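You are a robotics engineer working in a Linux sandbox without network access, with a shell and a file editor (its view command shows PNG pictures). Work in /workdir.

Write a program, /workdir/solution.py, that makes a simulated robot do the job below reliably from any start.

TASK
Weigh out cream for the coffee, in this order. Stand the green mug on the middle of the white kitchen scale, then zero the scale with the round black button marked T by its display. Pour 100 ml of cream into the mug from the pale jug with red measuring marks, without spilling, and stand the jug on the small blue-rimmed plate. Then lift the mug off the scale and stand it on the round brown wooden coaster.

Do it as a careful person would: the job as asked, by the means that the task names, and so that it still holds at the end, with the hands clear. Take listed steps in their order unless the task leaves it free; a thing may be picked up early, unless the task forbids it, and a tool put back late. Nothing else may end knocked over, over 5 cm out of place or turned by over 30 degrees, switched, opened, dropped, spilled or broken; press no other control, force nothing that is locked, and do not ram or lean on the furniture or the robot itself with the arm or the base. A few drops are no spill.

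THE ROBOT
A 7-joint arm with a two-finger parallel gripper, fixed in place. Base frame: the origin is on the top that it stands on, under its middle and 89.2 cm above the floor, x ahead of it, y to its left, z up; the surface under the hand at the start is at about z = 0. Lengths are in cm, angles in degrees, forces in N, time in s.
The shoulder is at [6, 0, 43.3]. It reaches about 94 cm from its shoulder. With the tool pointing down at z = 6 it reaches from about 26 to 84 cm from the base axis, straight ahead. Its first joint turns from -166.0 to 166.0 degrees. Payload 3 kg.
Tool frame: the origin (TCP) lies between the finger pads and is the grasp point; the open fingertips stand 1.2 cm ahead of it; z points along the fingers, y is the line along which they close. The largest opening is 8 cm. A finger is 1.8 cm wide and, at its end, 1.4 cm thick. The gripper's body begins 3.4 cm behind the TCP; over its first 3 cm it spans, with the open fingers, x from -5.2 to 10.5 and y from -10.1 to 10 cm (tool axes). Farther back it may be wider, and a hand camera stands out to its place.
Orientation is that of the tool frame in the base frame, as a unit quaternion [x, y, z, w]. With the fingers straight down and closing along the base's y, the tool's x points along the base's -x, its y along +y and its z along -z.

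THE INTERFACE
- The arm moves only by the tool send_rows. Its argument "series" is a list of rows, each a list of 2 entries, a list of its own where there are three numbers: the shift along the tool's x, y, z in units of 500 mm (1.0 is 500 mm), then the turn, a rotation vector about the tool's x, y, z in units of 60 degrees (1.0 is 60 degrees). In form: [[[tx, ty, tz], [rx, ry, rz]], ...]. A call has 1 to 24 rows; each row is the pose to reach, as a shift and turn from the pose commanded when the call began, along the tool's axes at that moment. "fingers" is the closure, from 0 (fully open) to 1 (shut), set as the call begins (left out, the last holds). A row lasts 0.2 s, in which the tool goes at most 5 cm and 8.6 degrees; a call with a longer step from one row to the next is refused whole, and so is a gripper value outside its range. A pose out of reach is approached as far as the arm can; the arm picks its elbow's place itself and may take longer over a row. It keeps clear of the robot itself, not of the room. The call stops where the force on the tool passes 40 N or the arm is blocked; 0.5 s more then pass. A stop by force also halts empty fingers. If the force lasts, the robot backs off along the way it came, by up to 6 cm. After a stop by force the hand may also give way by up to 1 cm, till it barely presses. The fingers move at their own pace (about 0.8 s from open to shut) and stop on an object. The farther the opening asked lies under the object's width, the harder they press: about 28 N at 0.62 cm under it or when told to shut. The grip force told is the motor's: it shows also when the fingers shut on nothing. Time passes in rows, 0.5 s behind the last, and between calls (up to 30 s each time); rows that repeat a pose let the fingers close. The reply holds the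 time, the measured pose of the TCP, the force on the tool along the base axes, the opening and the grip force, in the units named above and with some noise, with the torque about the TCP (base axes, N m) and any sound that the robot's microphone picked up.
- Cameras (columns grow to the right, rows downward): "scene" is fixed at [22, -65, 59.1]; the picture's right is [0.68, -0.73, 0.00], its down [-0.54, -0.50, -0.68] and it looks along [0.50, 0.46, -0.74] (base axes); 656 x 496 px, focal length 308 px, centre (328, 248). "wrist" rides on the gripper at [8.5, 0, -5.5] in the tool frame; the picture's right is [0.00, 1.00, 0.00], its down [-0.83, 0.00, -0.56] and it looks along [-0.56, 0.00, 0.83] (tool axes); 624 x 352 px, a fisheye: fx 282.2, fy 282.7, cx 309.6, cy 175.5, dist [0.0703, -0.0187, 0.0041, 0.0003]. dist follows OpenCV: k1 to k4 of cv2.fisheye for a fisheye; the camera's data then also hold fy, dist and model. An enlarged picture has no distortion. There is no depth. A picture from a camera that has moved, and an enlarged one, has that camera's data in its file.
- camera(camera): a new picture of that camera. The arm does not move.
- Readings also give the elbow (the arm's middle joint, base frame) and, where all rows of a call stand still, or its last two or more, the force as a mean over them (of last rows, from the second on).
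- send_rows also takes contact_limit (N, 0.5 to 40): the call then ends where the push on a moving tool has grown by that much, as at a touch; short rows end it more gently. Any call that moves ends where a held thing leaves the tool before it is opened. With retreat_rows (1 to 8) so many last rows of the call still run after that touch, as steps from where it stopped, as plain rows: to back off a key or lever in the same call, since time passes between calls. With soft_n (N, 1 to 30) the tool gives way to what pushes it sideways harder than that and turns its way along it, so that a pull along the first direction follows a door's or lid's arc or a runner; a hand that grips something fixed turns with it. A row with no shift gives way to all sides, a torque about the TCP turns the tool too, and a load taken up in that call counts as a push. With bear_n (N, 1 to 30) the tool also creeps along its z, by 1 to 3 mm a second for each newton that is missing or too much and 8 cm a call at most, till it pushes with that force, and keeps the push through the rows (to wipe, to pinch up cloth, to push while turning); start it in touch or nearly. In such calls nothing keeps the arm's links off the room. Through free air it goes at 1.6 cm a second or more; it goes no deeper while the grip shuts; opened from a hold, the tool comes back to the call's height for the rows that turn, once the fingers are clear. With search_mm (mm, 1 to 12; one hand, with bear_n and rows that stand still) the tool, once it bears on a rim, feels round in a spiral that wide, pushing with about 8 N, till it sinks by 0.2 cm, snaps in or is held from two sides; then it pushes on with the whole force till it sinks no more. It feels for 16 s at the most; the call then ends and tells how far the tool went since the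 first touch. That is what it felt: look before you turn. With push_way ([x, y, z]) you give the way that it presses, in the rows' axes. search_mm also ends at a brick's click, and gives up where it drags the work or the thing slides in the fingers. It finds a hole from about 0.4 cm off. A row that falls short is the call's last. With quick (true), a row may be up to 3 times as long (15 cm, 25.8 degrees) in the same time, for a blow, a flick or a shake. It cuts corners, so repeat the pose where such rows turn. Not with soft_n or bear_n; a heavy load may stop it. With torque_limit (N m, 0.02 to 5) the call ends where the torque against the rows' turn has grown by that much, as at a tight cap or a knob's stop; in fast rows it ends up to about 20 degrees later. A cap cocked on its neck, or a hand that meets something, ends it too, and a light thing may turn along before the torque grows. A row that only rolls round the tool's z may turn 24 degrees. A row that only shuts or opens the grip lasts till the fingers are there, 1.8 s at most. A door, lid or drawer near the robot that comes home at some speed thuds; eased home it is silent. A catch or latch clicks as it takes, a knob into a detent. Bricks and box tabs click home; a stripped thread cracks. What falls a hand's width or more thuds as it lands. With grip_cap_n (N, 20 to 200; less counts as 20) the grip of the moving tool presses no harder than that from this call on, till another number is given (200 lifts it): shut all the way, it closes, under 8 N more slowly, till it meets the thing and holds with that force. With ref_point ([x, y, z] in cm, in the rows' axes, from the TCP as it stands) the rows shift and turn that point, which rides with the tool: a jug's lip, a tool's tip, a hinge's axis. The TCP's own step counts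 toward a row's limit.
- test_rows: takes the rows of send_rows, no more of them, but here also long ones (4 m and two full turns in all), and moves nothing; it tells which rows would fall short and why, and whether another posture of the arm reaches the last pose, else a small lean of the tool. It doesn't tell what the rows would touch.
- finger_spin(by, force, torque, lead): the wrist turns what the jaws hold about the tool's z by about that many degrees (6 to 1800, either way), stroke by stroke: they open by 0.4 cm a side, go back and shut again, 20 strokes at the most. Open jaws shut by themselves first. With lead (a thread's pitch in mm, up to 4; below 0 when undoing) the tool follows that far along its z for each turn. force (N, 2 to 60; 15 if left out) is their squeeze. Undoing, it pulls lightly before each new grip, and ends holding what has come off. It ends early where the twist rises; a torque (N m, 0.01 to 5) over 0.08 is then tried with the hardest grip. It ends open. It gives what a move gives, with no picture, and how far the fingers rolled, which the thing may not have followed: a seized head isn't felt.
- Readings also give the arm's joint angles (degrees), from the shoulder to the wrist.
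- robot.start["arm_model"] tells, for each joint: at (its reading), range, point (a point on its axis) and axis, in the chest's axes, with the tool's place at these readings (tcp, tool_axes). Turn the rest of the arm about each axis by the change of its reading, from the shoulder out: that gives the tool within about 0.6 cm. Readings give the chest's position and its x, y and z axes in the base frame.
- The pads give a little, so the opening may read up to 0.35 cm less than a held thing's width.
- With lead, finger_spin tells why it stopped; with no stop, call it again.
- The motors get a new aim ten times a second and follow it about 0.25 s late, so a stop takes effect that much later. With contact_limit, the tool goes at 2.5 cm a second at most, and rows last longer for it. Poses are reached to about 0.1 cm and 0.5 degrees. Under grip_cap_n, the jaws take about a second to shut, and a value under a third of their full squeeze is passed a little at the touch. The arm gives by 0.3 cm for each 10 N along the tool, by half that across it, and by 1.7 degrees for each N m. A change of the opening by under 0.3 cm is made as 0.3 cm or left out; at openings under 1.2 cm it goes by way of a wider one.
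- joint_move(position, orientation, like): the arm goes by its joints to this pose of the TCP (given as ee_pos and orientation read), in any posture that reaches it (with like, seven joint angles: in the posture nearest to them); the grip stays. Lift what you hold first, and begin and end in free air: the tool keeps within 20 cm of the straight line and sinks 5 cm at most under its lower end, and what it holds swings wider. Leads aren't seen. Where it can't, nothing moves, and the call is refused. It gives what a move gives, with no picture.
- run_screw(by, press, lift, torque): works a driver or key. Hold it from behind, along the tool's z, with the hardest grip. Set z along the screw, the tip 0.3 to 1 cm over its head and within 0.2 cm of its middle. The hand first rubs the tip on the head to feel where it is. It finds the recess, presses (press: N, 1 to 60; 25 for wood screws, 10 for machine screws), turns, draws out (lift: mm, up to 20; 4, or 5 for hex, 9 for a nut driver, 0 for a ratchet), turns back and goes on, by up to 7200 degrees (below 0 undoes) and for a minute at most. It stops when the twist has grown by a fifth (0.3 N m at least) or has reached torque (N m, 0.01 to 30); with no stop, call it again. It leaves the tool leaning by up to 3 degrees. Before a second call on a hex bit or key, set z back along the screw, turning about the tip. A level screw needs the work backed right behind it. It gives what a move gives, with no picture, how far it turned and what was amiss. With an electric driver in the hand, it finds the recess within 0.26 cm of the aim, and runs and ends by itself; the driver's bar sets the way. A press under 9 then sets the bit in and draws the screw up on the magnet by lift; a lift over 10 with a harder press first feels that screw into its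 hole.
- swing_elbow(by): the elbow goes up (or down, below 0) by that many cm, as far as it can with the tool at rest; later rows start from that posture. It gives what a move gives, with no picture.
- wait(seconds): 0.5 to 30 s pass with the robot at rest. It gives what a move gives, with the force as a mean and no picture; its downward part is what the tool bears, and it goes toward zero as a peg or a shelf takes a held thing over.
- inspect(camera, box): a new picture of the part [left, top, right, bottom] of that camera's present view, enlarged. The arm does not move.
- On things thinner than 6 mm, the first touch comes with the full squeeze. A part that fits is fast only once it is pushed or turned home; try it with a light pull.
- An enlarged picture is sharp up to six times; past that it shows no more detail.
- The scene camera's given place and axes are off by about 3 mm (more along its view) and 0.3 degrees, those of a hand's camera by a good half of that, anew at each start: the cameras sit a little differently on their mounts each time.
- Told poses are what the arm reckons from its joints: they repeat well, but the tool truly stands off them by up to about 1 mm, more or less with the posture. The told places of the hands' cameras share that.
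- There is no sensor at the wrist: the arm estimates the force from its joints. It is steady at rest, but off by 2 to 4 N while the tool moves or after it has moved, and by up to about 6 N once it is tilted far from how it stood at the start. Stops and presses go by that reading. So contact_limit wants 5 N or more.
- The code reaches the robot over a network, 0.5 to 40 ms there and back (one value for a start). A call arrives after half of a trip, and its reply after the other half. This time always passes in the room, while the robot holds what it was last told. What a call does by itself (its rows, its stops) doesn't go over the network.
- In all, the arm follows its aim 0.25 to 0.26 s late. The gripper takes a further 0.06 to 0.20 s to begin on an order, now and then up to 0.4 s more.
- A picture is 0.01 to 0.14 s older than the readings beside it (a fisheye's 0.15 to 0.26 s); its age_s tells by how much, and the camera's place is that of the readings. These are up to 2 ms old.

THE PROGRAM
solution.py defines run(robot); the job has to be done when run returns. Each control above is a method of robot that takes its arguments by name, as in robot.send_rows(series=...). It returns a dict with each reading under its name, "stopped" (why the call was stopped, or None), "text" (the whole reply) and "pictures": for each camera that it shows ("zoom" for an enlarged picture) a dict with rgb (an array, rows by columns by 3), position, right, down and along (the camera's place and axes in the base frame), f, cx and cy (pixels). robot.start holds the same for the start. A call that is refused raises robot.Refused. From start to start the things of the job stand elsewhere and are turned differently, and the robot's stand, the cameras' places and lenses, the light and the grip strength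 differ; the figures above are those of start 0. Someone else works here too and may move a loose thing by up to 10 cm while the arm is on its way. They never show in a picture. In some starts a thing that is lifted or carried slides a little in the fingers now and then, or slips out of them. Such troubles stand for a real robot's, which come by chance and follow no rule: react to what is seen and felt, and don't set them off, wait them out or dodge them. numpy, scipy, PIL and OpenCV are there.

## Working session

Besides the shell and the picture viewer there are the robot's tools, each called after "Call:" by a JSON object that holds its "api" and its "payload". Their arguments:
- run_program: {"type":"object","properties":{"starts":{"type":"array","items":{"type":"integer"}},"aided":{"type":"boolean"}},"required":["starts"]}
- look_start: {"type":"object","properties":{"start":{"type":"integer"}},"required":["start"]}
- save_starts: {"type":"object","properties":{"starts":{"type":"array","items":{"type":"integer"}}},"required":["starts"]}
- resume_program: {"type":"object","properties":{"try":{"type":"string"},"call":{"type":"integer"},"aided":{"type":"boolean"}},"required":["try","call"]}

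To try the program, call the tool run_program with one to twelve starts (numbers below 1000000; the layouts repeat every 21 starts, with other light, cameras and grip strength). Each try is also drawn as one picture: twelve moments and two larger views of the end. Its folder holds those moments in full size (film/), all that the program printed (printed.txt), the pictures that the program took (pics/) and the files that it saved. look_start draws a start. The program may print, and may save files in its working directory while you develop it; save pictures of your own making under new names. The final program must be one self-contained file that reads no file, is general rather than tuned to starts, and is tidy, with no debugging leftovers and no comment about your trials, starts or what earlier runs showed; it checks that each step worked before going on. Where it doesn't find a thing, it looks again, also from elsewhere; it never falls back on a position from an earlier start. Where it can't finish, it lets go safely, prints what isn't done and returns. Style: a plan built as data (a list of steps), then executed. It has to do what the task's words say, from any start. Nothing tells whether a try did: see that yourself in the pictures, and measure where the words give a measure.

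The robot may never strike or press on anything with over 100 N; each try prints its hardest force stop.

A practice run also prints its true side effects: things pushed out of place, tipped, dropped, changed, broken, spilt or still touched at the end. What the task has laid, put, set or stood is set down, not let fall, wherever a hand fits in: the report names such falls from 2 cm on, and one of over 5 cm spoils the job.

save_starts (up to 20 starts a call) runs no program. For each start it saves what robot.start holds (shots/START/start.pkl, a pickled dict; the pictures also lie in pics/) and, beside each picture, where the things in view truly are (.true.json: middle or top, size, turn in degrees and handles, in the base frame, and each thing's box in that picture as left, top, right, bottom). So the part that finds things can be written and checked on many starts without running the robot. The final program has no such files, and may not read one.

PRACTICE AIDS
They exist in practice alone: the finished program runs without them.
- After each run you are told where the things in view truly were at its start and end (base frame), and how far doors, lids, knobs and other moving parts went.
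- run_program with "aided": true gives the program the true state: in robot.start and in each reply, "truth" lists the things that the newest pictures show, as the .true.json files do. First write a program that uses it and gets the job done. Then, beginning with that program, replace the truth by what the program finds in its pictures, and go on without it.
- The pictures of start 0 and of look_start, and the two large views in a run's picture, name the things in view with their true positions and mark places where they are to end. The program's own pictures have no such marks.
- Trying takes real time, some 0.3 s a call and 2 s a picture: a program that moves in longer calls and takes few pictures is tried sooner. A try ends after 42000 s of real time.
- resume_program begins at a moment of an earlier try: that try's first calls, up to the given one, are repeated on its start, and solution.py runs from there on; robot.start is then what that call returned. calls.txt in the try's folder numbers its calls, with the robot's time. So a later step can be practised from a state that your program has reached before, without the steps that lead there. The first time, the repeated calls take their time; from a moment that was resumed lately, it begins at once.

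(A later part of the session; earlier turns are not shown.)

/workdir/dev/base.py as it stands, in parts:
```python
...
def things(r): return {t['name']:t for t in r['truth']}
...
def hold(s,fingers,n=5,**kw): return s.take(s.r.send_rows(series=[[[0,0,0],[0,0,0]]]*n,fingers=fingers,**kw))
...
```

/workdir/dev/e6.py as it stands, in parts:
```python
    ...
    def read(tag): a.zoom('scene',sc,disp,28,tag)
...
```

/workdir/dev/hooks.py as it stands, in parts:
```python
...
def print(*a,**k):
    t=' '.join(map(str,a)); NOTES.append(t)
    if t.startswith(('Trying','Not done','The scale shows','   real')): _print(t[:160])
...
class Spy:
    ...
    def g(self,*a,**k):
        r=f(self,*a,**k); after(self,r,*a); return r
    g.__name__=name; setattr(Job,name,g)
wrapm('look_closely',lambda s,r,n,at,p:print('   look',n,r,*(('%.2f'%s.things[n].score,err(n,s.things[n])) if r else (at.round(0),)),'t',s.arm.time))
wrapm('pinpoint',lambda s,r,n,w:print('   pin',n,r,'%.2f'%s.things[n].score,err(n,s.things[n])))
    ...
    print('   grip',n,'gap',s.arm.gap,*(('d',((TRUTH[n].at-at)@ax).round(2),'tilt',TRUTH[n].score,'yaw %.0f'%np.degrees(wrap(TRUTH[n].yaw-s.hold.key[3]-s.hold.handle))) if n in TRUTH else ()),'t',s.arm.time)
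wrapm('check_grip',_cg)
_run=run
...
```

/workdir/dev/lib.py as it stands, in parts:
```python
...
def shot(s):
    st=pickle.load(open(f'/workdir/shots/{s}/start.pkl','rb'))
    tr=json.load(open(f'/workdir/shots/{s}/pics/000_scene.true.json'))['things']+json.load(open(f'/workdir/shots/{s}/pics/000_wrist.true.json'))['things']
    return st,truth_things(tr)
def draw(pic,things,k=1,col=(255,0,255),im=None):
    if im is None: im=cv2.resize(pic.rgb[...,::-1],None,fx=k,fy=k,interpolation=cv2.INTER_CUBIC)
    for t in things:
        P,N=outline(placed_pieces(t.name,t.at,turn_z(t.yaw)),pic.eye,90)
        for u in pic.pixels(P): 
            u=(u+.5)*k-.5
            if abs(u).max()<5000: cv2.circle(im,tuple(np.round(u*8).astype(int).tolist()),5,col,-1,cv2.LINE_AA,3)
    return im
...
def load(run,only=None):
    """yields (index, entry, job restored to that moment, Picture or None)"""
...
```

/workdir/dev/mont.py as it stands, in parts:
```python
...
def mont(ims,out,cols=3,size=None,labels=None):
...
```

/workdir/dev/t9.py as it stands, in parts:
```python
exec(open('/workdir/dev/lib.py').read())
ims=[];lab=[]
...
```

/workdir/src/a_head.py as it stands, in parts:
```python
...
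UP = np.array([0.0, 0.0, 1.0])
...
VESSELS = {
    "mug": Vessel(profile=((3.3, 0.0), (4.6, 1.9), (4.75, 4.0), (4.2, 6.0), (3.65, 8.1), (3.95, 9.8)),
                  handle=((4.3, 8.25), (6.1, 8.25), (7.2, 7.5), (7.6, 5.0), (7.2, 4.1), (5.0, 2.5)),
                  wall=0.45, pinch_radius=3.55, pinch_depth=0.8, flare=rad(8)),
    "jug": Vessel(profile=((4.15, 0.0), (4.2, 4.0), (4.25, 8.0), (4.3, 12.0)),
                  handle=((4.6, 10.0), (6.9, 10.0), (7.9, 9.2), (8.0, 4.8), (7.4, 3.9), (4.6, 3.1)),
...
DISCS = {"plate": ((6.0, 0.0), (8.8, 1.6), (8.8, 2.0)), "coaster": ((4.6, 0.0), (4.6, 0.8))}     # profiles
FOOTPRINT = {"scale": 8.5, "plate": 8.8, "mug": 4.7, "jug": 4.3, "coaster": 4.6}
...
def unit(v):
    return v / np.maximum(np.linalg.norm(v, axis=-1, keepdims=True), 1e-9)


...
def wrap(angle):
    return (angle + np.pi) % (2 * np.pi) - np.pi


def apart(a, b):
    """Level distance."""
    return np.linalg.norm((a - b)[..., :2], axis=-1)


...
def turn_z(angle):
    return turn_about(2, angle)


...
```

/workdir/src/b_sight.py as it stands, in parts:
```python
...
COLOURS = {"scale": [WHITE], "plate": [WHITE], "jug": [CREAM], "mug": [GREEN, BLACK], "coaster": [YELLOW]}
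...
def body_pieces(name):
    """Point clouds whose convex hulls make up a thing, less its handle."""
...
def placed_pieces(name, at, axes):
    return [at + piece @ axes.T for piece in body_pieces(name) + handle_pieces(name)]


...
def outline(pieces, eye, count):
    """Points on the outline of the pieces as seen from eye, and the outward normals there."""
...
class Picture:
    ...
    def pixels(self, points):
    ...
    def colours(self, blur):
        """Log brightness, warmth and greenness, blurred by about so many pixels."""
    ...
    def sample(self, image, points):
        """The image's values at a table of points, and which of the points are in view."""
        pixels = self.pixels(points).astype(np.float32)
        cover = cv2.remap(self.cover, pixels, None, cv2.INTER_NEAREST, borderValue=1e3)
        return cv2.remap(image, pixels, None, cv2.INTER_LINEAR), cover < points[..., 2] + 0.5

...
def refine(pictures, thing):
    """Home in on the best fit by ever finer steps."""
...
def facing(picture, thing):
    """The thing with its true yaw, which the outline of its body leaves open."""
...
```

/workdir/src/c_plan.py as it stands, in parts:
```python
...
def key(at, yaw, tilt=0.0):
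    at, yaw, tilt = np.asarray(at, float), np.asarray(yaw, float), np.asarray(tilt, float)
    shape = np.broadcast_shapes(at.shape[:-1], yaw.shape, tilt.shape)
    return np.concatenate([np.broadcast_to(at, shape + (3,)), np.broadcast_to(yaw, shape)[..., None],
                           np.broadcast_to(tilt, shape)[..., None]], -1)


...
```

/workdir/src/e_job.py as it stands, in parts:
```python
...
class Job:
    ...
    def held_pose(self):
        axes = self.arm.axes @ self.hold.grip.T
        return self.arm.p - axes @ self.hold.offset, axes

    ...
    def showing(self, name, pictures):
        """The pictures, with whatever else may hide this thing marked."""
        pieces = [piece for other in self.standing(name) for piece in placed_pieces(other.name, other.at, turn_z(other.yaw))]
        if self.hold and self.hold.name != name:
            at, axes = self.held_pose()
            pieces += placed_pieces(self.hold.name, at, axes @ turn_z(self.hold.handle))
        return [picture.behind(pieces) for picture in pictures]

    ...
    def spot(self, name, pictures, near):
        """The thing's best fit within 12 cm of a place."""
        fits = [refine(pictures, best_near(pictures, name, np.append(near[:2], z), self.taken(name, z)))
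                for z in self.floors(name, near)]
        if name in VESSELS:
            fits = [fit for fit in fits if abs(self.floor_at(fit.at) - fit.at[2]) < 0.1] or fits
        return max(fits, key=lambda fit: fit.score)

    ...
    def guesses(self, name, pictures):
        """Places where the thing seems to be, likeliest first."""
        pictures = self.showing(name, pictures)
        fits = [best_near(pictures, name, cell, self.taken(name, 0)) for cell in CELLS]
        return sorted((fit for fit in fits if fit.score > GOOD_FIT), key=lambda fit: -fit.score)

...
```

View /workdir/dev/m.png

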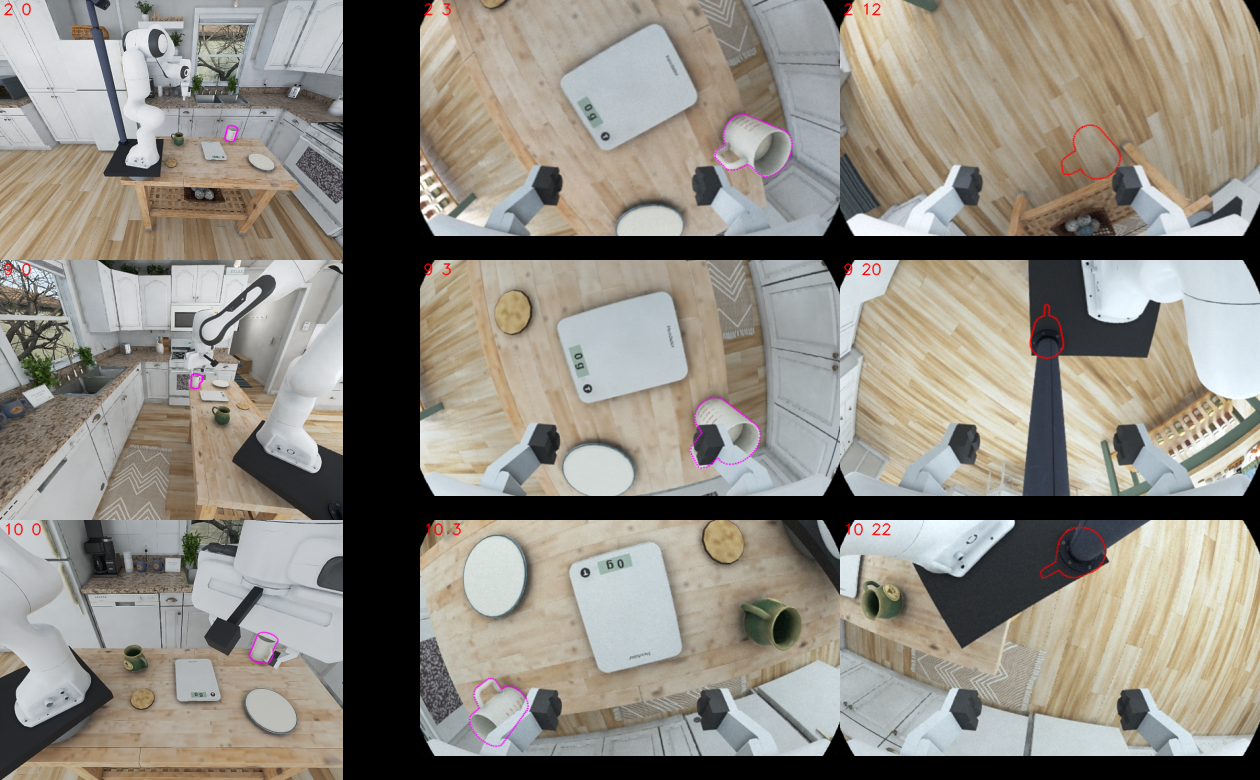

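```bash
cd /workdir && cat > dev/bench.py <<'E'
"""bench.py kinds [patch file]"""
exec(open('/workdir/dev/lib.py').read())
for a in sys.argv[2:]:
    if a.endswith('.py'): exec(open(a).read())
from collections import defaultdict
RUNS=[a for a in sys.argv[2:] if not a.endswith('.py')] or ['12:0']+['14:%d'%s for s in (1,2,4,5,6,7,8,9,10,13,19,20)]
if len(RUNS)==1 and ':' not in RUNS[0]: RUNS=['%s:%s'%(RUNS[0],d.split('start')[1]) for d in sorted(glob.glob('/workdir/runs/%03d_start*'%int(RUNS[0])))]
kinds=sys.argv[1]; R=defaultdict(list)
def gazed(pic,T,names):
    def off(n): u=pic.pixels(T[n].at+3*UP); return np.linalg.norm(u-pic.centre)
    n=min(names,key=off); return n if off(n)<70 else None
def fix(T):
    for n,t in T.items():
        if n in VESSELS and t.at[2]>2.2: T[n]=None
    return {n:t for n,t in T.items() if t}
for run in RUNS:
    seq=[]; seen=0; done=False
    for i,e,j,pic in load(run,lambda i,e:e['call']=='camera'):
        T=fix(e['T']); st=e['stack']; tag='%s/%d'%(run,i)
        if 'c' in kinds and e['cam']=='wrist' and 'look_closely' in st:
            n=gazed(pic,T,T); c=pic.eye+pic.axes[:,2]*(-pic.eye[2]/pic.axes[2,2])
            if n in('scale','plate','coaster'):
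                for v in VESSELS:
                    if v in T and apart(T[v].at,T[n].at)<6: n=v
            if n:
                sh=j.showing(n,[pic]); f=j.spot(n,sh,T[n].at+[3,-2,0]); g=facing(sh[0],f)
                R['close '+n+(' up' if T[n].at[2]>.5 else '')].append((f.score,apart(f.at,T[n].at),abs(np.degrees(wrap(g.yaw-T[n].yaw))) if n not in DISCS else 0,tag))
            for m in FOOTPRINT:
                if 'survey' in st and (m not in T or apart(T[m].at,c)>24):
                    R['false '+m].append((-j.spot(m,j.showing(m,[pic]),c).score,0,0,tag))
        if 'p' in kinds and e['cam']=='wrist' and 'pick_up' in st and not j.hold and T:
            n=min([v for v in VESSELS if v in T],key=lambda v:apart(T[v].at,j.arm.p))
            if apart(T[n].at,j.things[n].at)<1:
                f=refine(j.showing(n,[pic]),replace(T[n],at=j.things[n].at+[.3,-.3,0])); R['pin %s %s'%(n,'low' if j.arm.p[2]-T[n].at[2]<VESSELS[n].height+4 else 'high')].append((f.score,apart(f.at,T[n].at),0,tag))
        if 'p' in kinds and e['cam']=='wrist' and j.hold and 'check_grip' in st:
            for n in ('scale','plate','coaster'):
                if n in T and apart(T[n].at,j.hold.key[:3])<6:
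                    f=refine(j.showing(n,[pic]),replace(T[n],at=j.things[n].at+[.3,-.3,0])); R['hover '+n].append((f.score,apart(f.top,T[n].top),0,tag))
        if 'g' in kinds and 'survey' in st and not done:
            if 'coaster' in j.things and len(seq)>=6:
                done=True; _,T0=shot(int(run.split(':')[1])%21); T0={**T0,**T}
                all_=dict(j.things)
                for n,k in (('scale',2),('plate',3),('mug',4),('coaster',5),('jug',6)):
                    j.things.clear(); j.things.update({m:t for m,t in all_.items() if m in ('scale','plate','mug','coaster')[:k-2]})
                    G=j.guesses(n,seq[:k]); rank=[r for r,f in enumerate(G) if apart(f.at,T0[n].at)<8]
                    R['global '+n].append((G[rank[0]].score if rank else -1,rank[0] if rank else 9,max([f.score for f in G if apart(f.at,T0[n].at)>=8],default=0),run))
            seq.append(pic)
for k,v in sorted(R.items()):
    a=np.array([x[:3] for x in v]); v.sort()
    print('%-16s n=%-3d score min %.2f p10 %.2f med %.2f | err med %.2f max %.2f | 3rd max %.2f | worst'%(k,len(v),a[:,0].min(),np.percentile(a[:,0],10),np.median(a[:,0]),np.median(a[:,1]),a[:,1].max(),a[:,2].max()),' '.join('%s(%.2f,%.1f)'%(x[3],x[0],x[1]) for x in v[:3]),'| maxerr',max(v,key=lambda x:x[1])[3])
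E
export OPENBLAS_NUM_THREADS=1; (time python3 dev/bench.py cp) > /tmp/b1 2>&1 & (time python3 dev/bench.py g) > /tmp/b2 2>&1; wait; cat /tmp/b1 /tmp/b2
```

```text
close coaster    n=13  score min 0.53 p10 0.58 med 0.66 | err med 0.20 max 0.32 | 3rd max 0.00 | worst 12:0/10(0.53,0.1) 14:19/11(0.58,0.2) 14:20/9(0.59,0.2) | maxerr 14:8/9
close jug        n=13  score min 0.59 p10 0.62 med 0.65 | err med 0.21 max 0.34 | 3rd max 2.00 | worst 14:5/11(0.59,0.2) 14:1/12(0.61,0.1) 14:8/11(0.63,0.3) | maxerr 14:8/11
close jug up     n=12  score min 0.05 p10 0.12 med 0.16 | err med 14.04 max 19.43 | 3rd max 178.00 | worst 14:20/145(0.05,15.3) 14:4/133(0.12,1.7) 14:7/179(0.13,15.8) | maxerr 14:5/139
close mug        n=17  score min 0.55 p10 0.57 med 0.63 | err med 0.22 max 0.46 | 3rd max 3.00 | worst 12:0/8(0.55,0.1) 14:19/8(0.55,0.2) 14:10/7(0.58,0.2) | maxerr 14:2/23
close mug up     n=25  score min -0.26 p10 -0.14 med 0.20 | err med 0.28 max 22.52 | 3rd max 168.00 | worst 12:0/216(-0.26,0.1) 14:20/166(-0.20,0.2) 14:8/156(-0.15,0.2) | maxerr 12:0/195
close plate      n=13  score min 0.76 p10 0.77 med 0.81 | err med 0.17 max 0.34 | 3rd max 0.00 | worst 14:2/5(0.76,0.0) 12:0/5(0.77,0.1) 14:4/5(0.78,0.1) | maxerr 14:7/5
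close scale      n=13  score min 0.68 p10 0.68 med 0.71 | err med 0.20 max 0.35 | 3rd max 0.29 | worst 14:8/3(0.68,0.2) 14:19/3(0.68,0.3) 14:1/3(0.69,0.3) | maxerr 14:1/3
false coaster    n=51  score min -0.30 p10 0.03 med 0.45 | err med 0.00 max 0.00 | 3rd max 0.00 | worst 14:10/22(-0.30,0.0) 14:20/12(-0.21,0.0) 14:9/20(-0.13,0.0) | maxerr 14:10/22
false jug        n=48  score min -0.21 p10 -0.20 med -0.13 | err med 0.00 max 0.00 | 3rd max 0.00 | worst 12:0/3(-0.21,0.0) 14:6/3(-0.21,0.0) 14:6/9(-0.21,0.0) | maxerr 12:0/3
false mug        n=47  score min -0.33 p10 -0.15 med 0.50 | err med 0.00 max 0.00 | 3rd max 0.00 | worst 14:1/10(-0.33,0.0) 14:7/10(-0.32,0.0) 14:9/10(-0.29,0.0) | maxerr 14:1/10
false plate      n=47  score min -0.25 p10 -0.24 med -0.11 | err med 0.00 max 0.00 | 3rd max 0.00 | worst 12:0/3(-0.25,0.0) 14:5/3(-0.25,0.0) 14:1/3(-0.24,0.0) | maxerr 12:0/3
false scale      n=36  score min -0.30 p10 -0.24 med -0.17 | err med 0.00 max 0.00 | 3rd max 0.00 | worst 14:10/7(-0.30,0.0) 14:9/5(-0.30,0.0) 14:1/8(-0.25,0.0) | maxerr 14:10/7
hover coaster    n=10  score min 0.24 p10 0.36 med 0.54 | err med 0.19 max 0.44 | 3rd max 0.00 | worst 14:5/152(0.24,0.4) 14:9/161(0.38,0.4) 14:20/158(0.51,0.2) | maxerr 14:9/161
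hover plate      n=10  score min 0.19 p10 0.60 med 0.73 | err med 0.27 max 0.69 | 3rd max 0.00 | worst 14:4/125(0.19,0.7) 14:7/171(0.65,0.3) 12:0/185(0.67,0.1) | maxerr 14:4/125
hover scale      n=23  score min 0.36 p10 0.48 med 0.57 | err med 0.23 max 1.63 | 3rd max 0.00 | worst 14:7/40(0.36,0.8) 14:8/144(0.38,0.2) 12:0/28(0.48,0.1) | maxerr 14:4/142
pin jug high     n=21  score min 0.29 p10 0.49 med 0.63 | err med 0.18 max 0.39 | 3rd max 0.00 | worst 14:5/46(0.29,0.2) 14:9/56(0.47,0.1) 14:19/51(0.49,0.3) | maxerr 14:6/136
pin jug low      n=20  score min 0.24 p10 0.42 med 0.50 | err med 0.19 max 0.38 | 3rd max 0.00 | worst 14:5/48(0.24,0.2) 14:19/53(0.34,0.2) 14:9/58(0.43,0.2) | maxerr 14:6/138
pin mug high     n=28  score min -0.11 p10 0.19 med 0.57 | err med 0.19 max 0.48 | 3rd max 0.00 | worst 12:0/195(-0.11,0.1) 14:19/140(0.10,0.3) 12:0/198(0.16,0.2) | maxerr 14:7/30
pin mug low      n=24  score min 0.28 p10 0.33 med 0.62 | err med 0.20 max 0.54 | 3rd max 0.00 | worst 14:19/142(0.28,0.3) 14:7/184(0.31,0.1) 14:10/171(0.32,0.1) | maxerr 14:7/32

real	0m39.894s
user	0m37.258s
sys	0m1.214s
global coaster   n=13  score min 0.64 p10 0.71 med 0.80 | err med 0.00 max 0.00 | 3rd max 0.52 | worst 14:19(0.64,0.0) 12:0(0.69,0.0) 14:20(0.79,0.0) | maxerr 14:19
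global jug       n=13  score min -1.00 p10 -1.00 med 0.66 | err med 0.00 max 9.00 | 3rd max 0.51 | worst 14:10(-1.00,9.0) 14:2(-1.00,9.0) 14:9(-1.00,9.0) | maxerr 14:10
global mug       n=13  score min 0.84 p10 0.85 med 0.89 | err med 0.00 max 0.00 | 3rd max 0.00 | worst 14:9(0.84,0.0) 14:7(0.85,0.0) 14:19(0.86,0.0) | maxerr 14:9
global plate     n=13  score min 0.50 p10 0.62 med 0.82 | err med 0.00 max 0.00 | 3rd max 0.61 | worst 14:9(0.50,0.0) 12:0(0.60,0.0) 14:2(0.73,0.0) | maxerr 14:9
global scale     n=13  score min 0.72 p10 0.75 med 0.80 | err med 0.00 max 0.00 | 3rd max 0.54 | worst 14:8(0.72,0.0) 14:13(0.75,0.0) 14:19(0.76,0.0) | maxerr 14:8

real	3m6.790s
user	2m59.487s
sys	0m7.710s
```

```bash
cd /workdir && export OPENBLAS_NUM_THREADS=1 && cat > dev/view.py <<'E'
exec(open('/workdir/dev/lib.py').read())
ims=[];lab=[]
for a in sys.argv[1:]:
    run,k=a.split('/')
    for i,e,j,pic in load(run,lambda i,e:i==int(k)):
        im=draw(pic,[t for t in e['T'].values() if not(j.hold and j.hold.name==t.name)])
        if j.hold:
            at,ax=j.held_pose(); P,N=outline(placed_pieces(j.hold.name,at,ax@turn_z(j.hold.handle)),pic.eye,90)
            for u in pic.pixels(P): cv2.circle(im,tuple(np.round(u).astype(int).tolist()),1,(0,0,255),-1)
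        ims.append(im); lab.append(a)
mont(ims,'/workdir/dev/m.png',2,(560,316),lab)
E
python3 dev/view.py 14:5/46 14:5/48 14:4/125 14:5/152 14:7/40 14:4/142
```

```text
(no output)
```

View /workdir/dev/m.png

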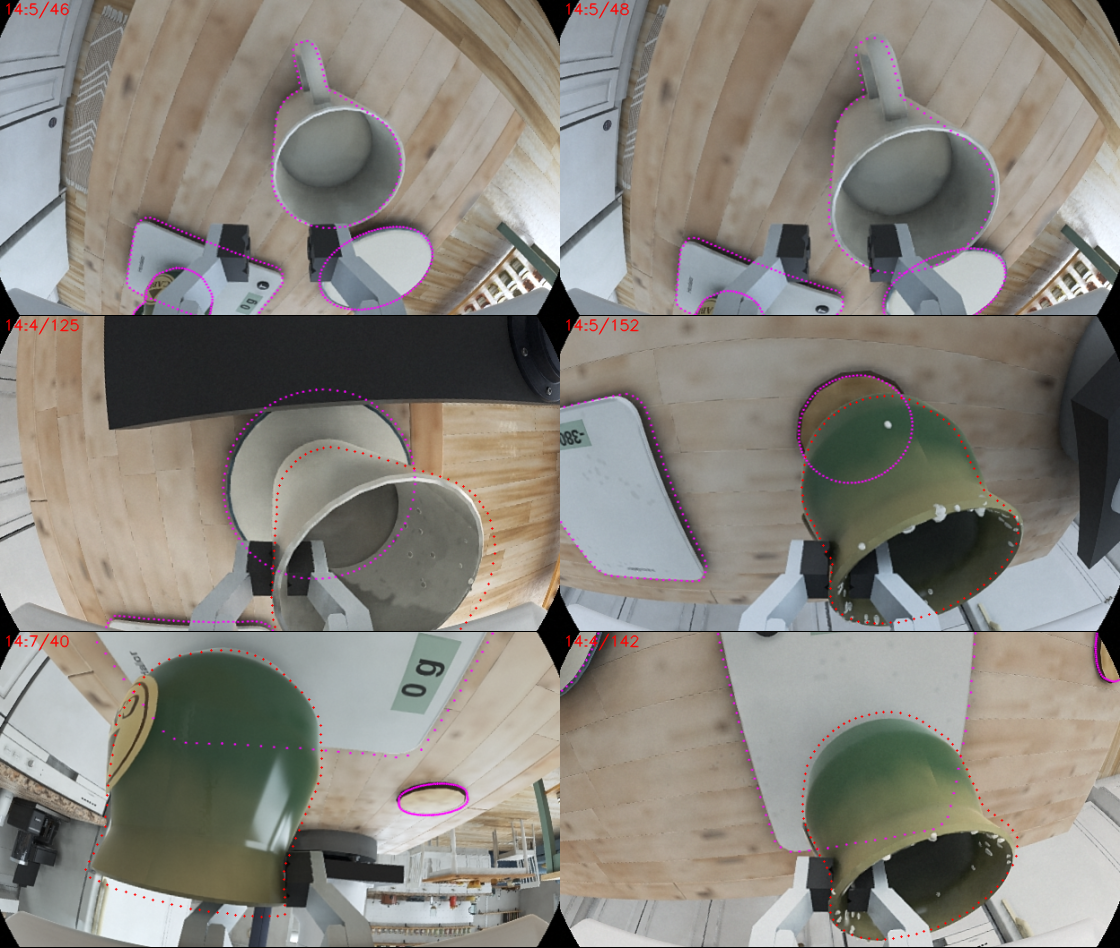

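```bash
cd /workdir && export OPENBLAS_NUM_THREADS=1 && cat > dev/t10.py <<'E'
exec(open('/workdir/dev/lib.py').read())
from collections import defaultdict
C=defaultdict(list); D=defaultdict(list)
for run in ['12:0']+['14:%d'%s for s in (1,2,4,5,6,7,8,9,10,13,19,20)]:
    for i,e,j,pic in load(run,lambda i,e:e['call']=='camera' and e['kw']['camera']=='wrist'):
        for n,t in e['T'].items():
            if (j.hold and j.hold.name==n) or np.linalg.norm(t.at-pic.eye)>55 or t.at[2]>2.2: continue
            j.things.update({m:u for m,u in e['T'].items()}); p=j.showing(n,[pic])[0]
            P,N=outline([t.at+q@turn_z(t.yaw).T for q in body_pieces(n)],pic.eye,60)
            if unit(t.at-pic.eye)@pic.axes[:,2]<.7: continue
            c,s=p.sample(p.colours(1.5),(P-1.0*N)[None]); C[n].append(c[s])
for n,v in C.items():
    v=np.vstack(v); print(n,len(v)); 
    for q in (1,5,50,95,99): print('   ',q,np.percentile(v,q,axis=0).round(2))
    ok=np.zeros(len(v),bool)
    for lo,hi in COLOURS[n]: ok|=((v>=lo)&(v<=hi)).all(1)
    print('    ok %.2f'%ok.mean(),'rejects med',np.percentile(v[~ok],[20,50,80],axis=0).round(2).tolist())
E
python3 dev/t10.py
```

```text
mug 8610
    1 [ 3.26 -0.16  0.12]
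    5 [ 3.79 -0.09  0.18]
    50 [4.54 0.2  0.31]
    95 [5.01 0.35 0.56]
    99 [5.19 0.43 0.67]
    ok 0.96 rejects med [[4.49, 0.01, 0.11], [4.7, 0.07, 0.14], [4.99, 0.14, 0.16]]
scale 7523
    1 [ 4.97 -0.13 -0.  ]
    5 [ 5.14 -0.11  0.  ]
    50 [ 5.36 -0.04  0.03]
    95 [5.5  0.04 0.07]
    99 [5.54 0.06 0.12]
    ok 0.99 rejects med [[4.69, -0.06, 0.02], [4.88, -0.03, 0.14], [5.05, 0.09, 0.18]]
jug 5652
    1 [ 4.61 -0.06  0.  ]
    5 [ 4.77 -0.05  0.01]
    50 [5.13 0.04 0.06]
    95 [5.45 0.13 0.11]
    99 [5.53 0.17 0.13]
    ok 1.00 rejects med [[4.4, -0.02, 0.05], [4.47, 0.0, 0.08], [4.49, 0.07, 0.13]]
coaster 3569
    1 [4.52 0.1  0.05]
    5 [4.76 0.22 0.09]
    50 [5.1  0.42 0.17]
    95 [5.32 0.53 0.21]
    99 [5.44 0.59 0.23]
    ok 0.92 rejects med [[4.71, 0.12, 0.06], [5.22, 0.22, 0.08], [5.39, 0.32, 0.1]]
plate 5024
    1 [ 5.03 -0.06  0.  ]
    5 [ 5.17 -0.05  0.01]
    50 [5.39 0.02 0.04]
    95 [5.53 0.1  0.07]
    99 [5.57 0.1  0.08]
    ok 1.00 rejects med [[4.69, 0.04, 0.04], [4.77, 0.05, 0.06], [4.85, 0.06, 0.07]]
```

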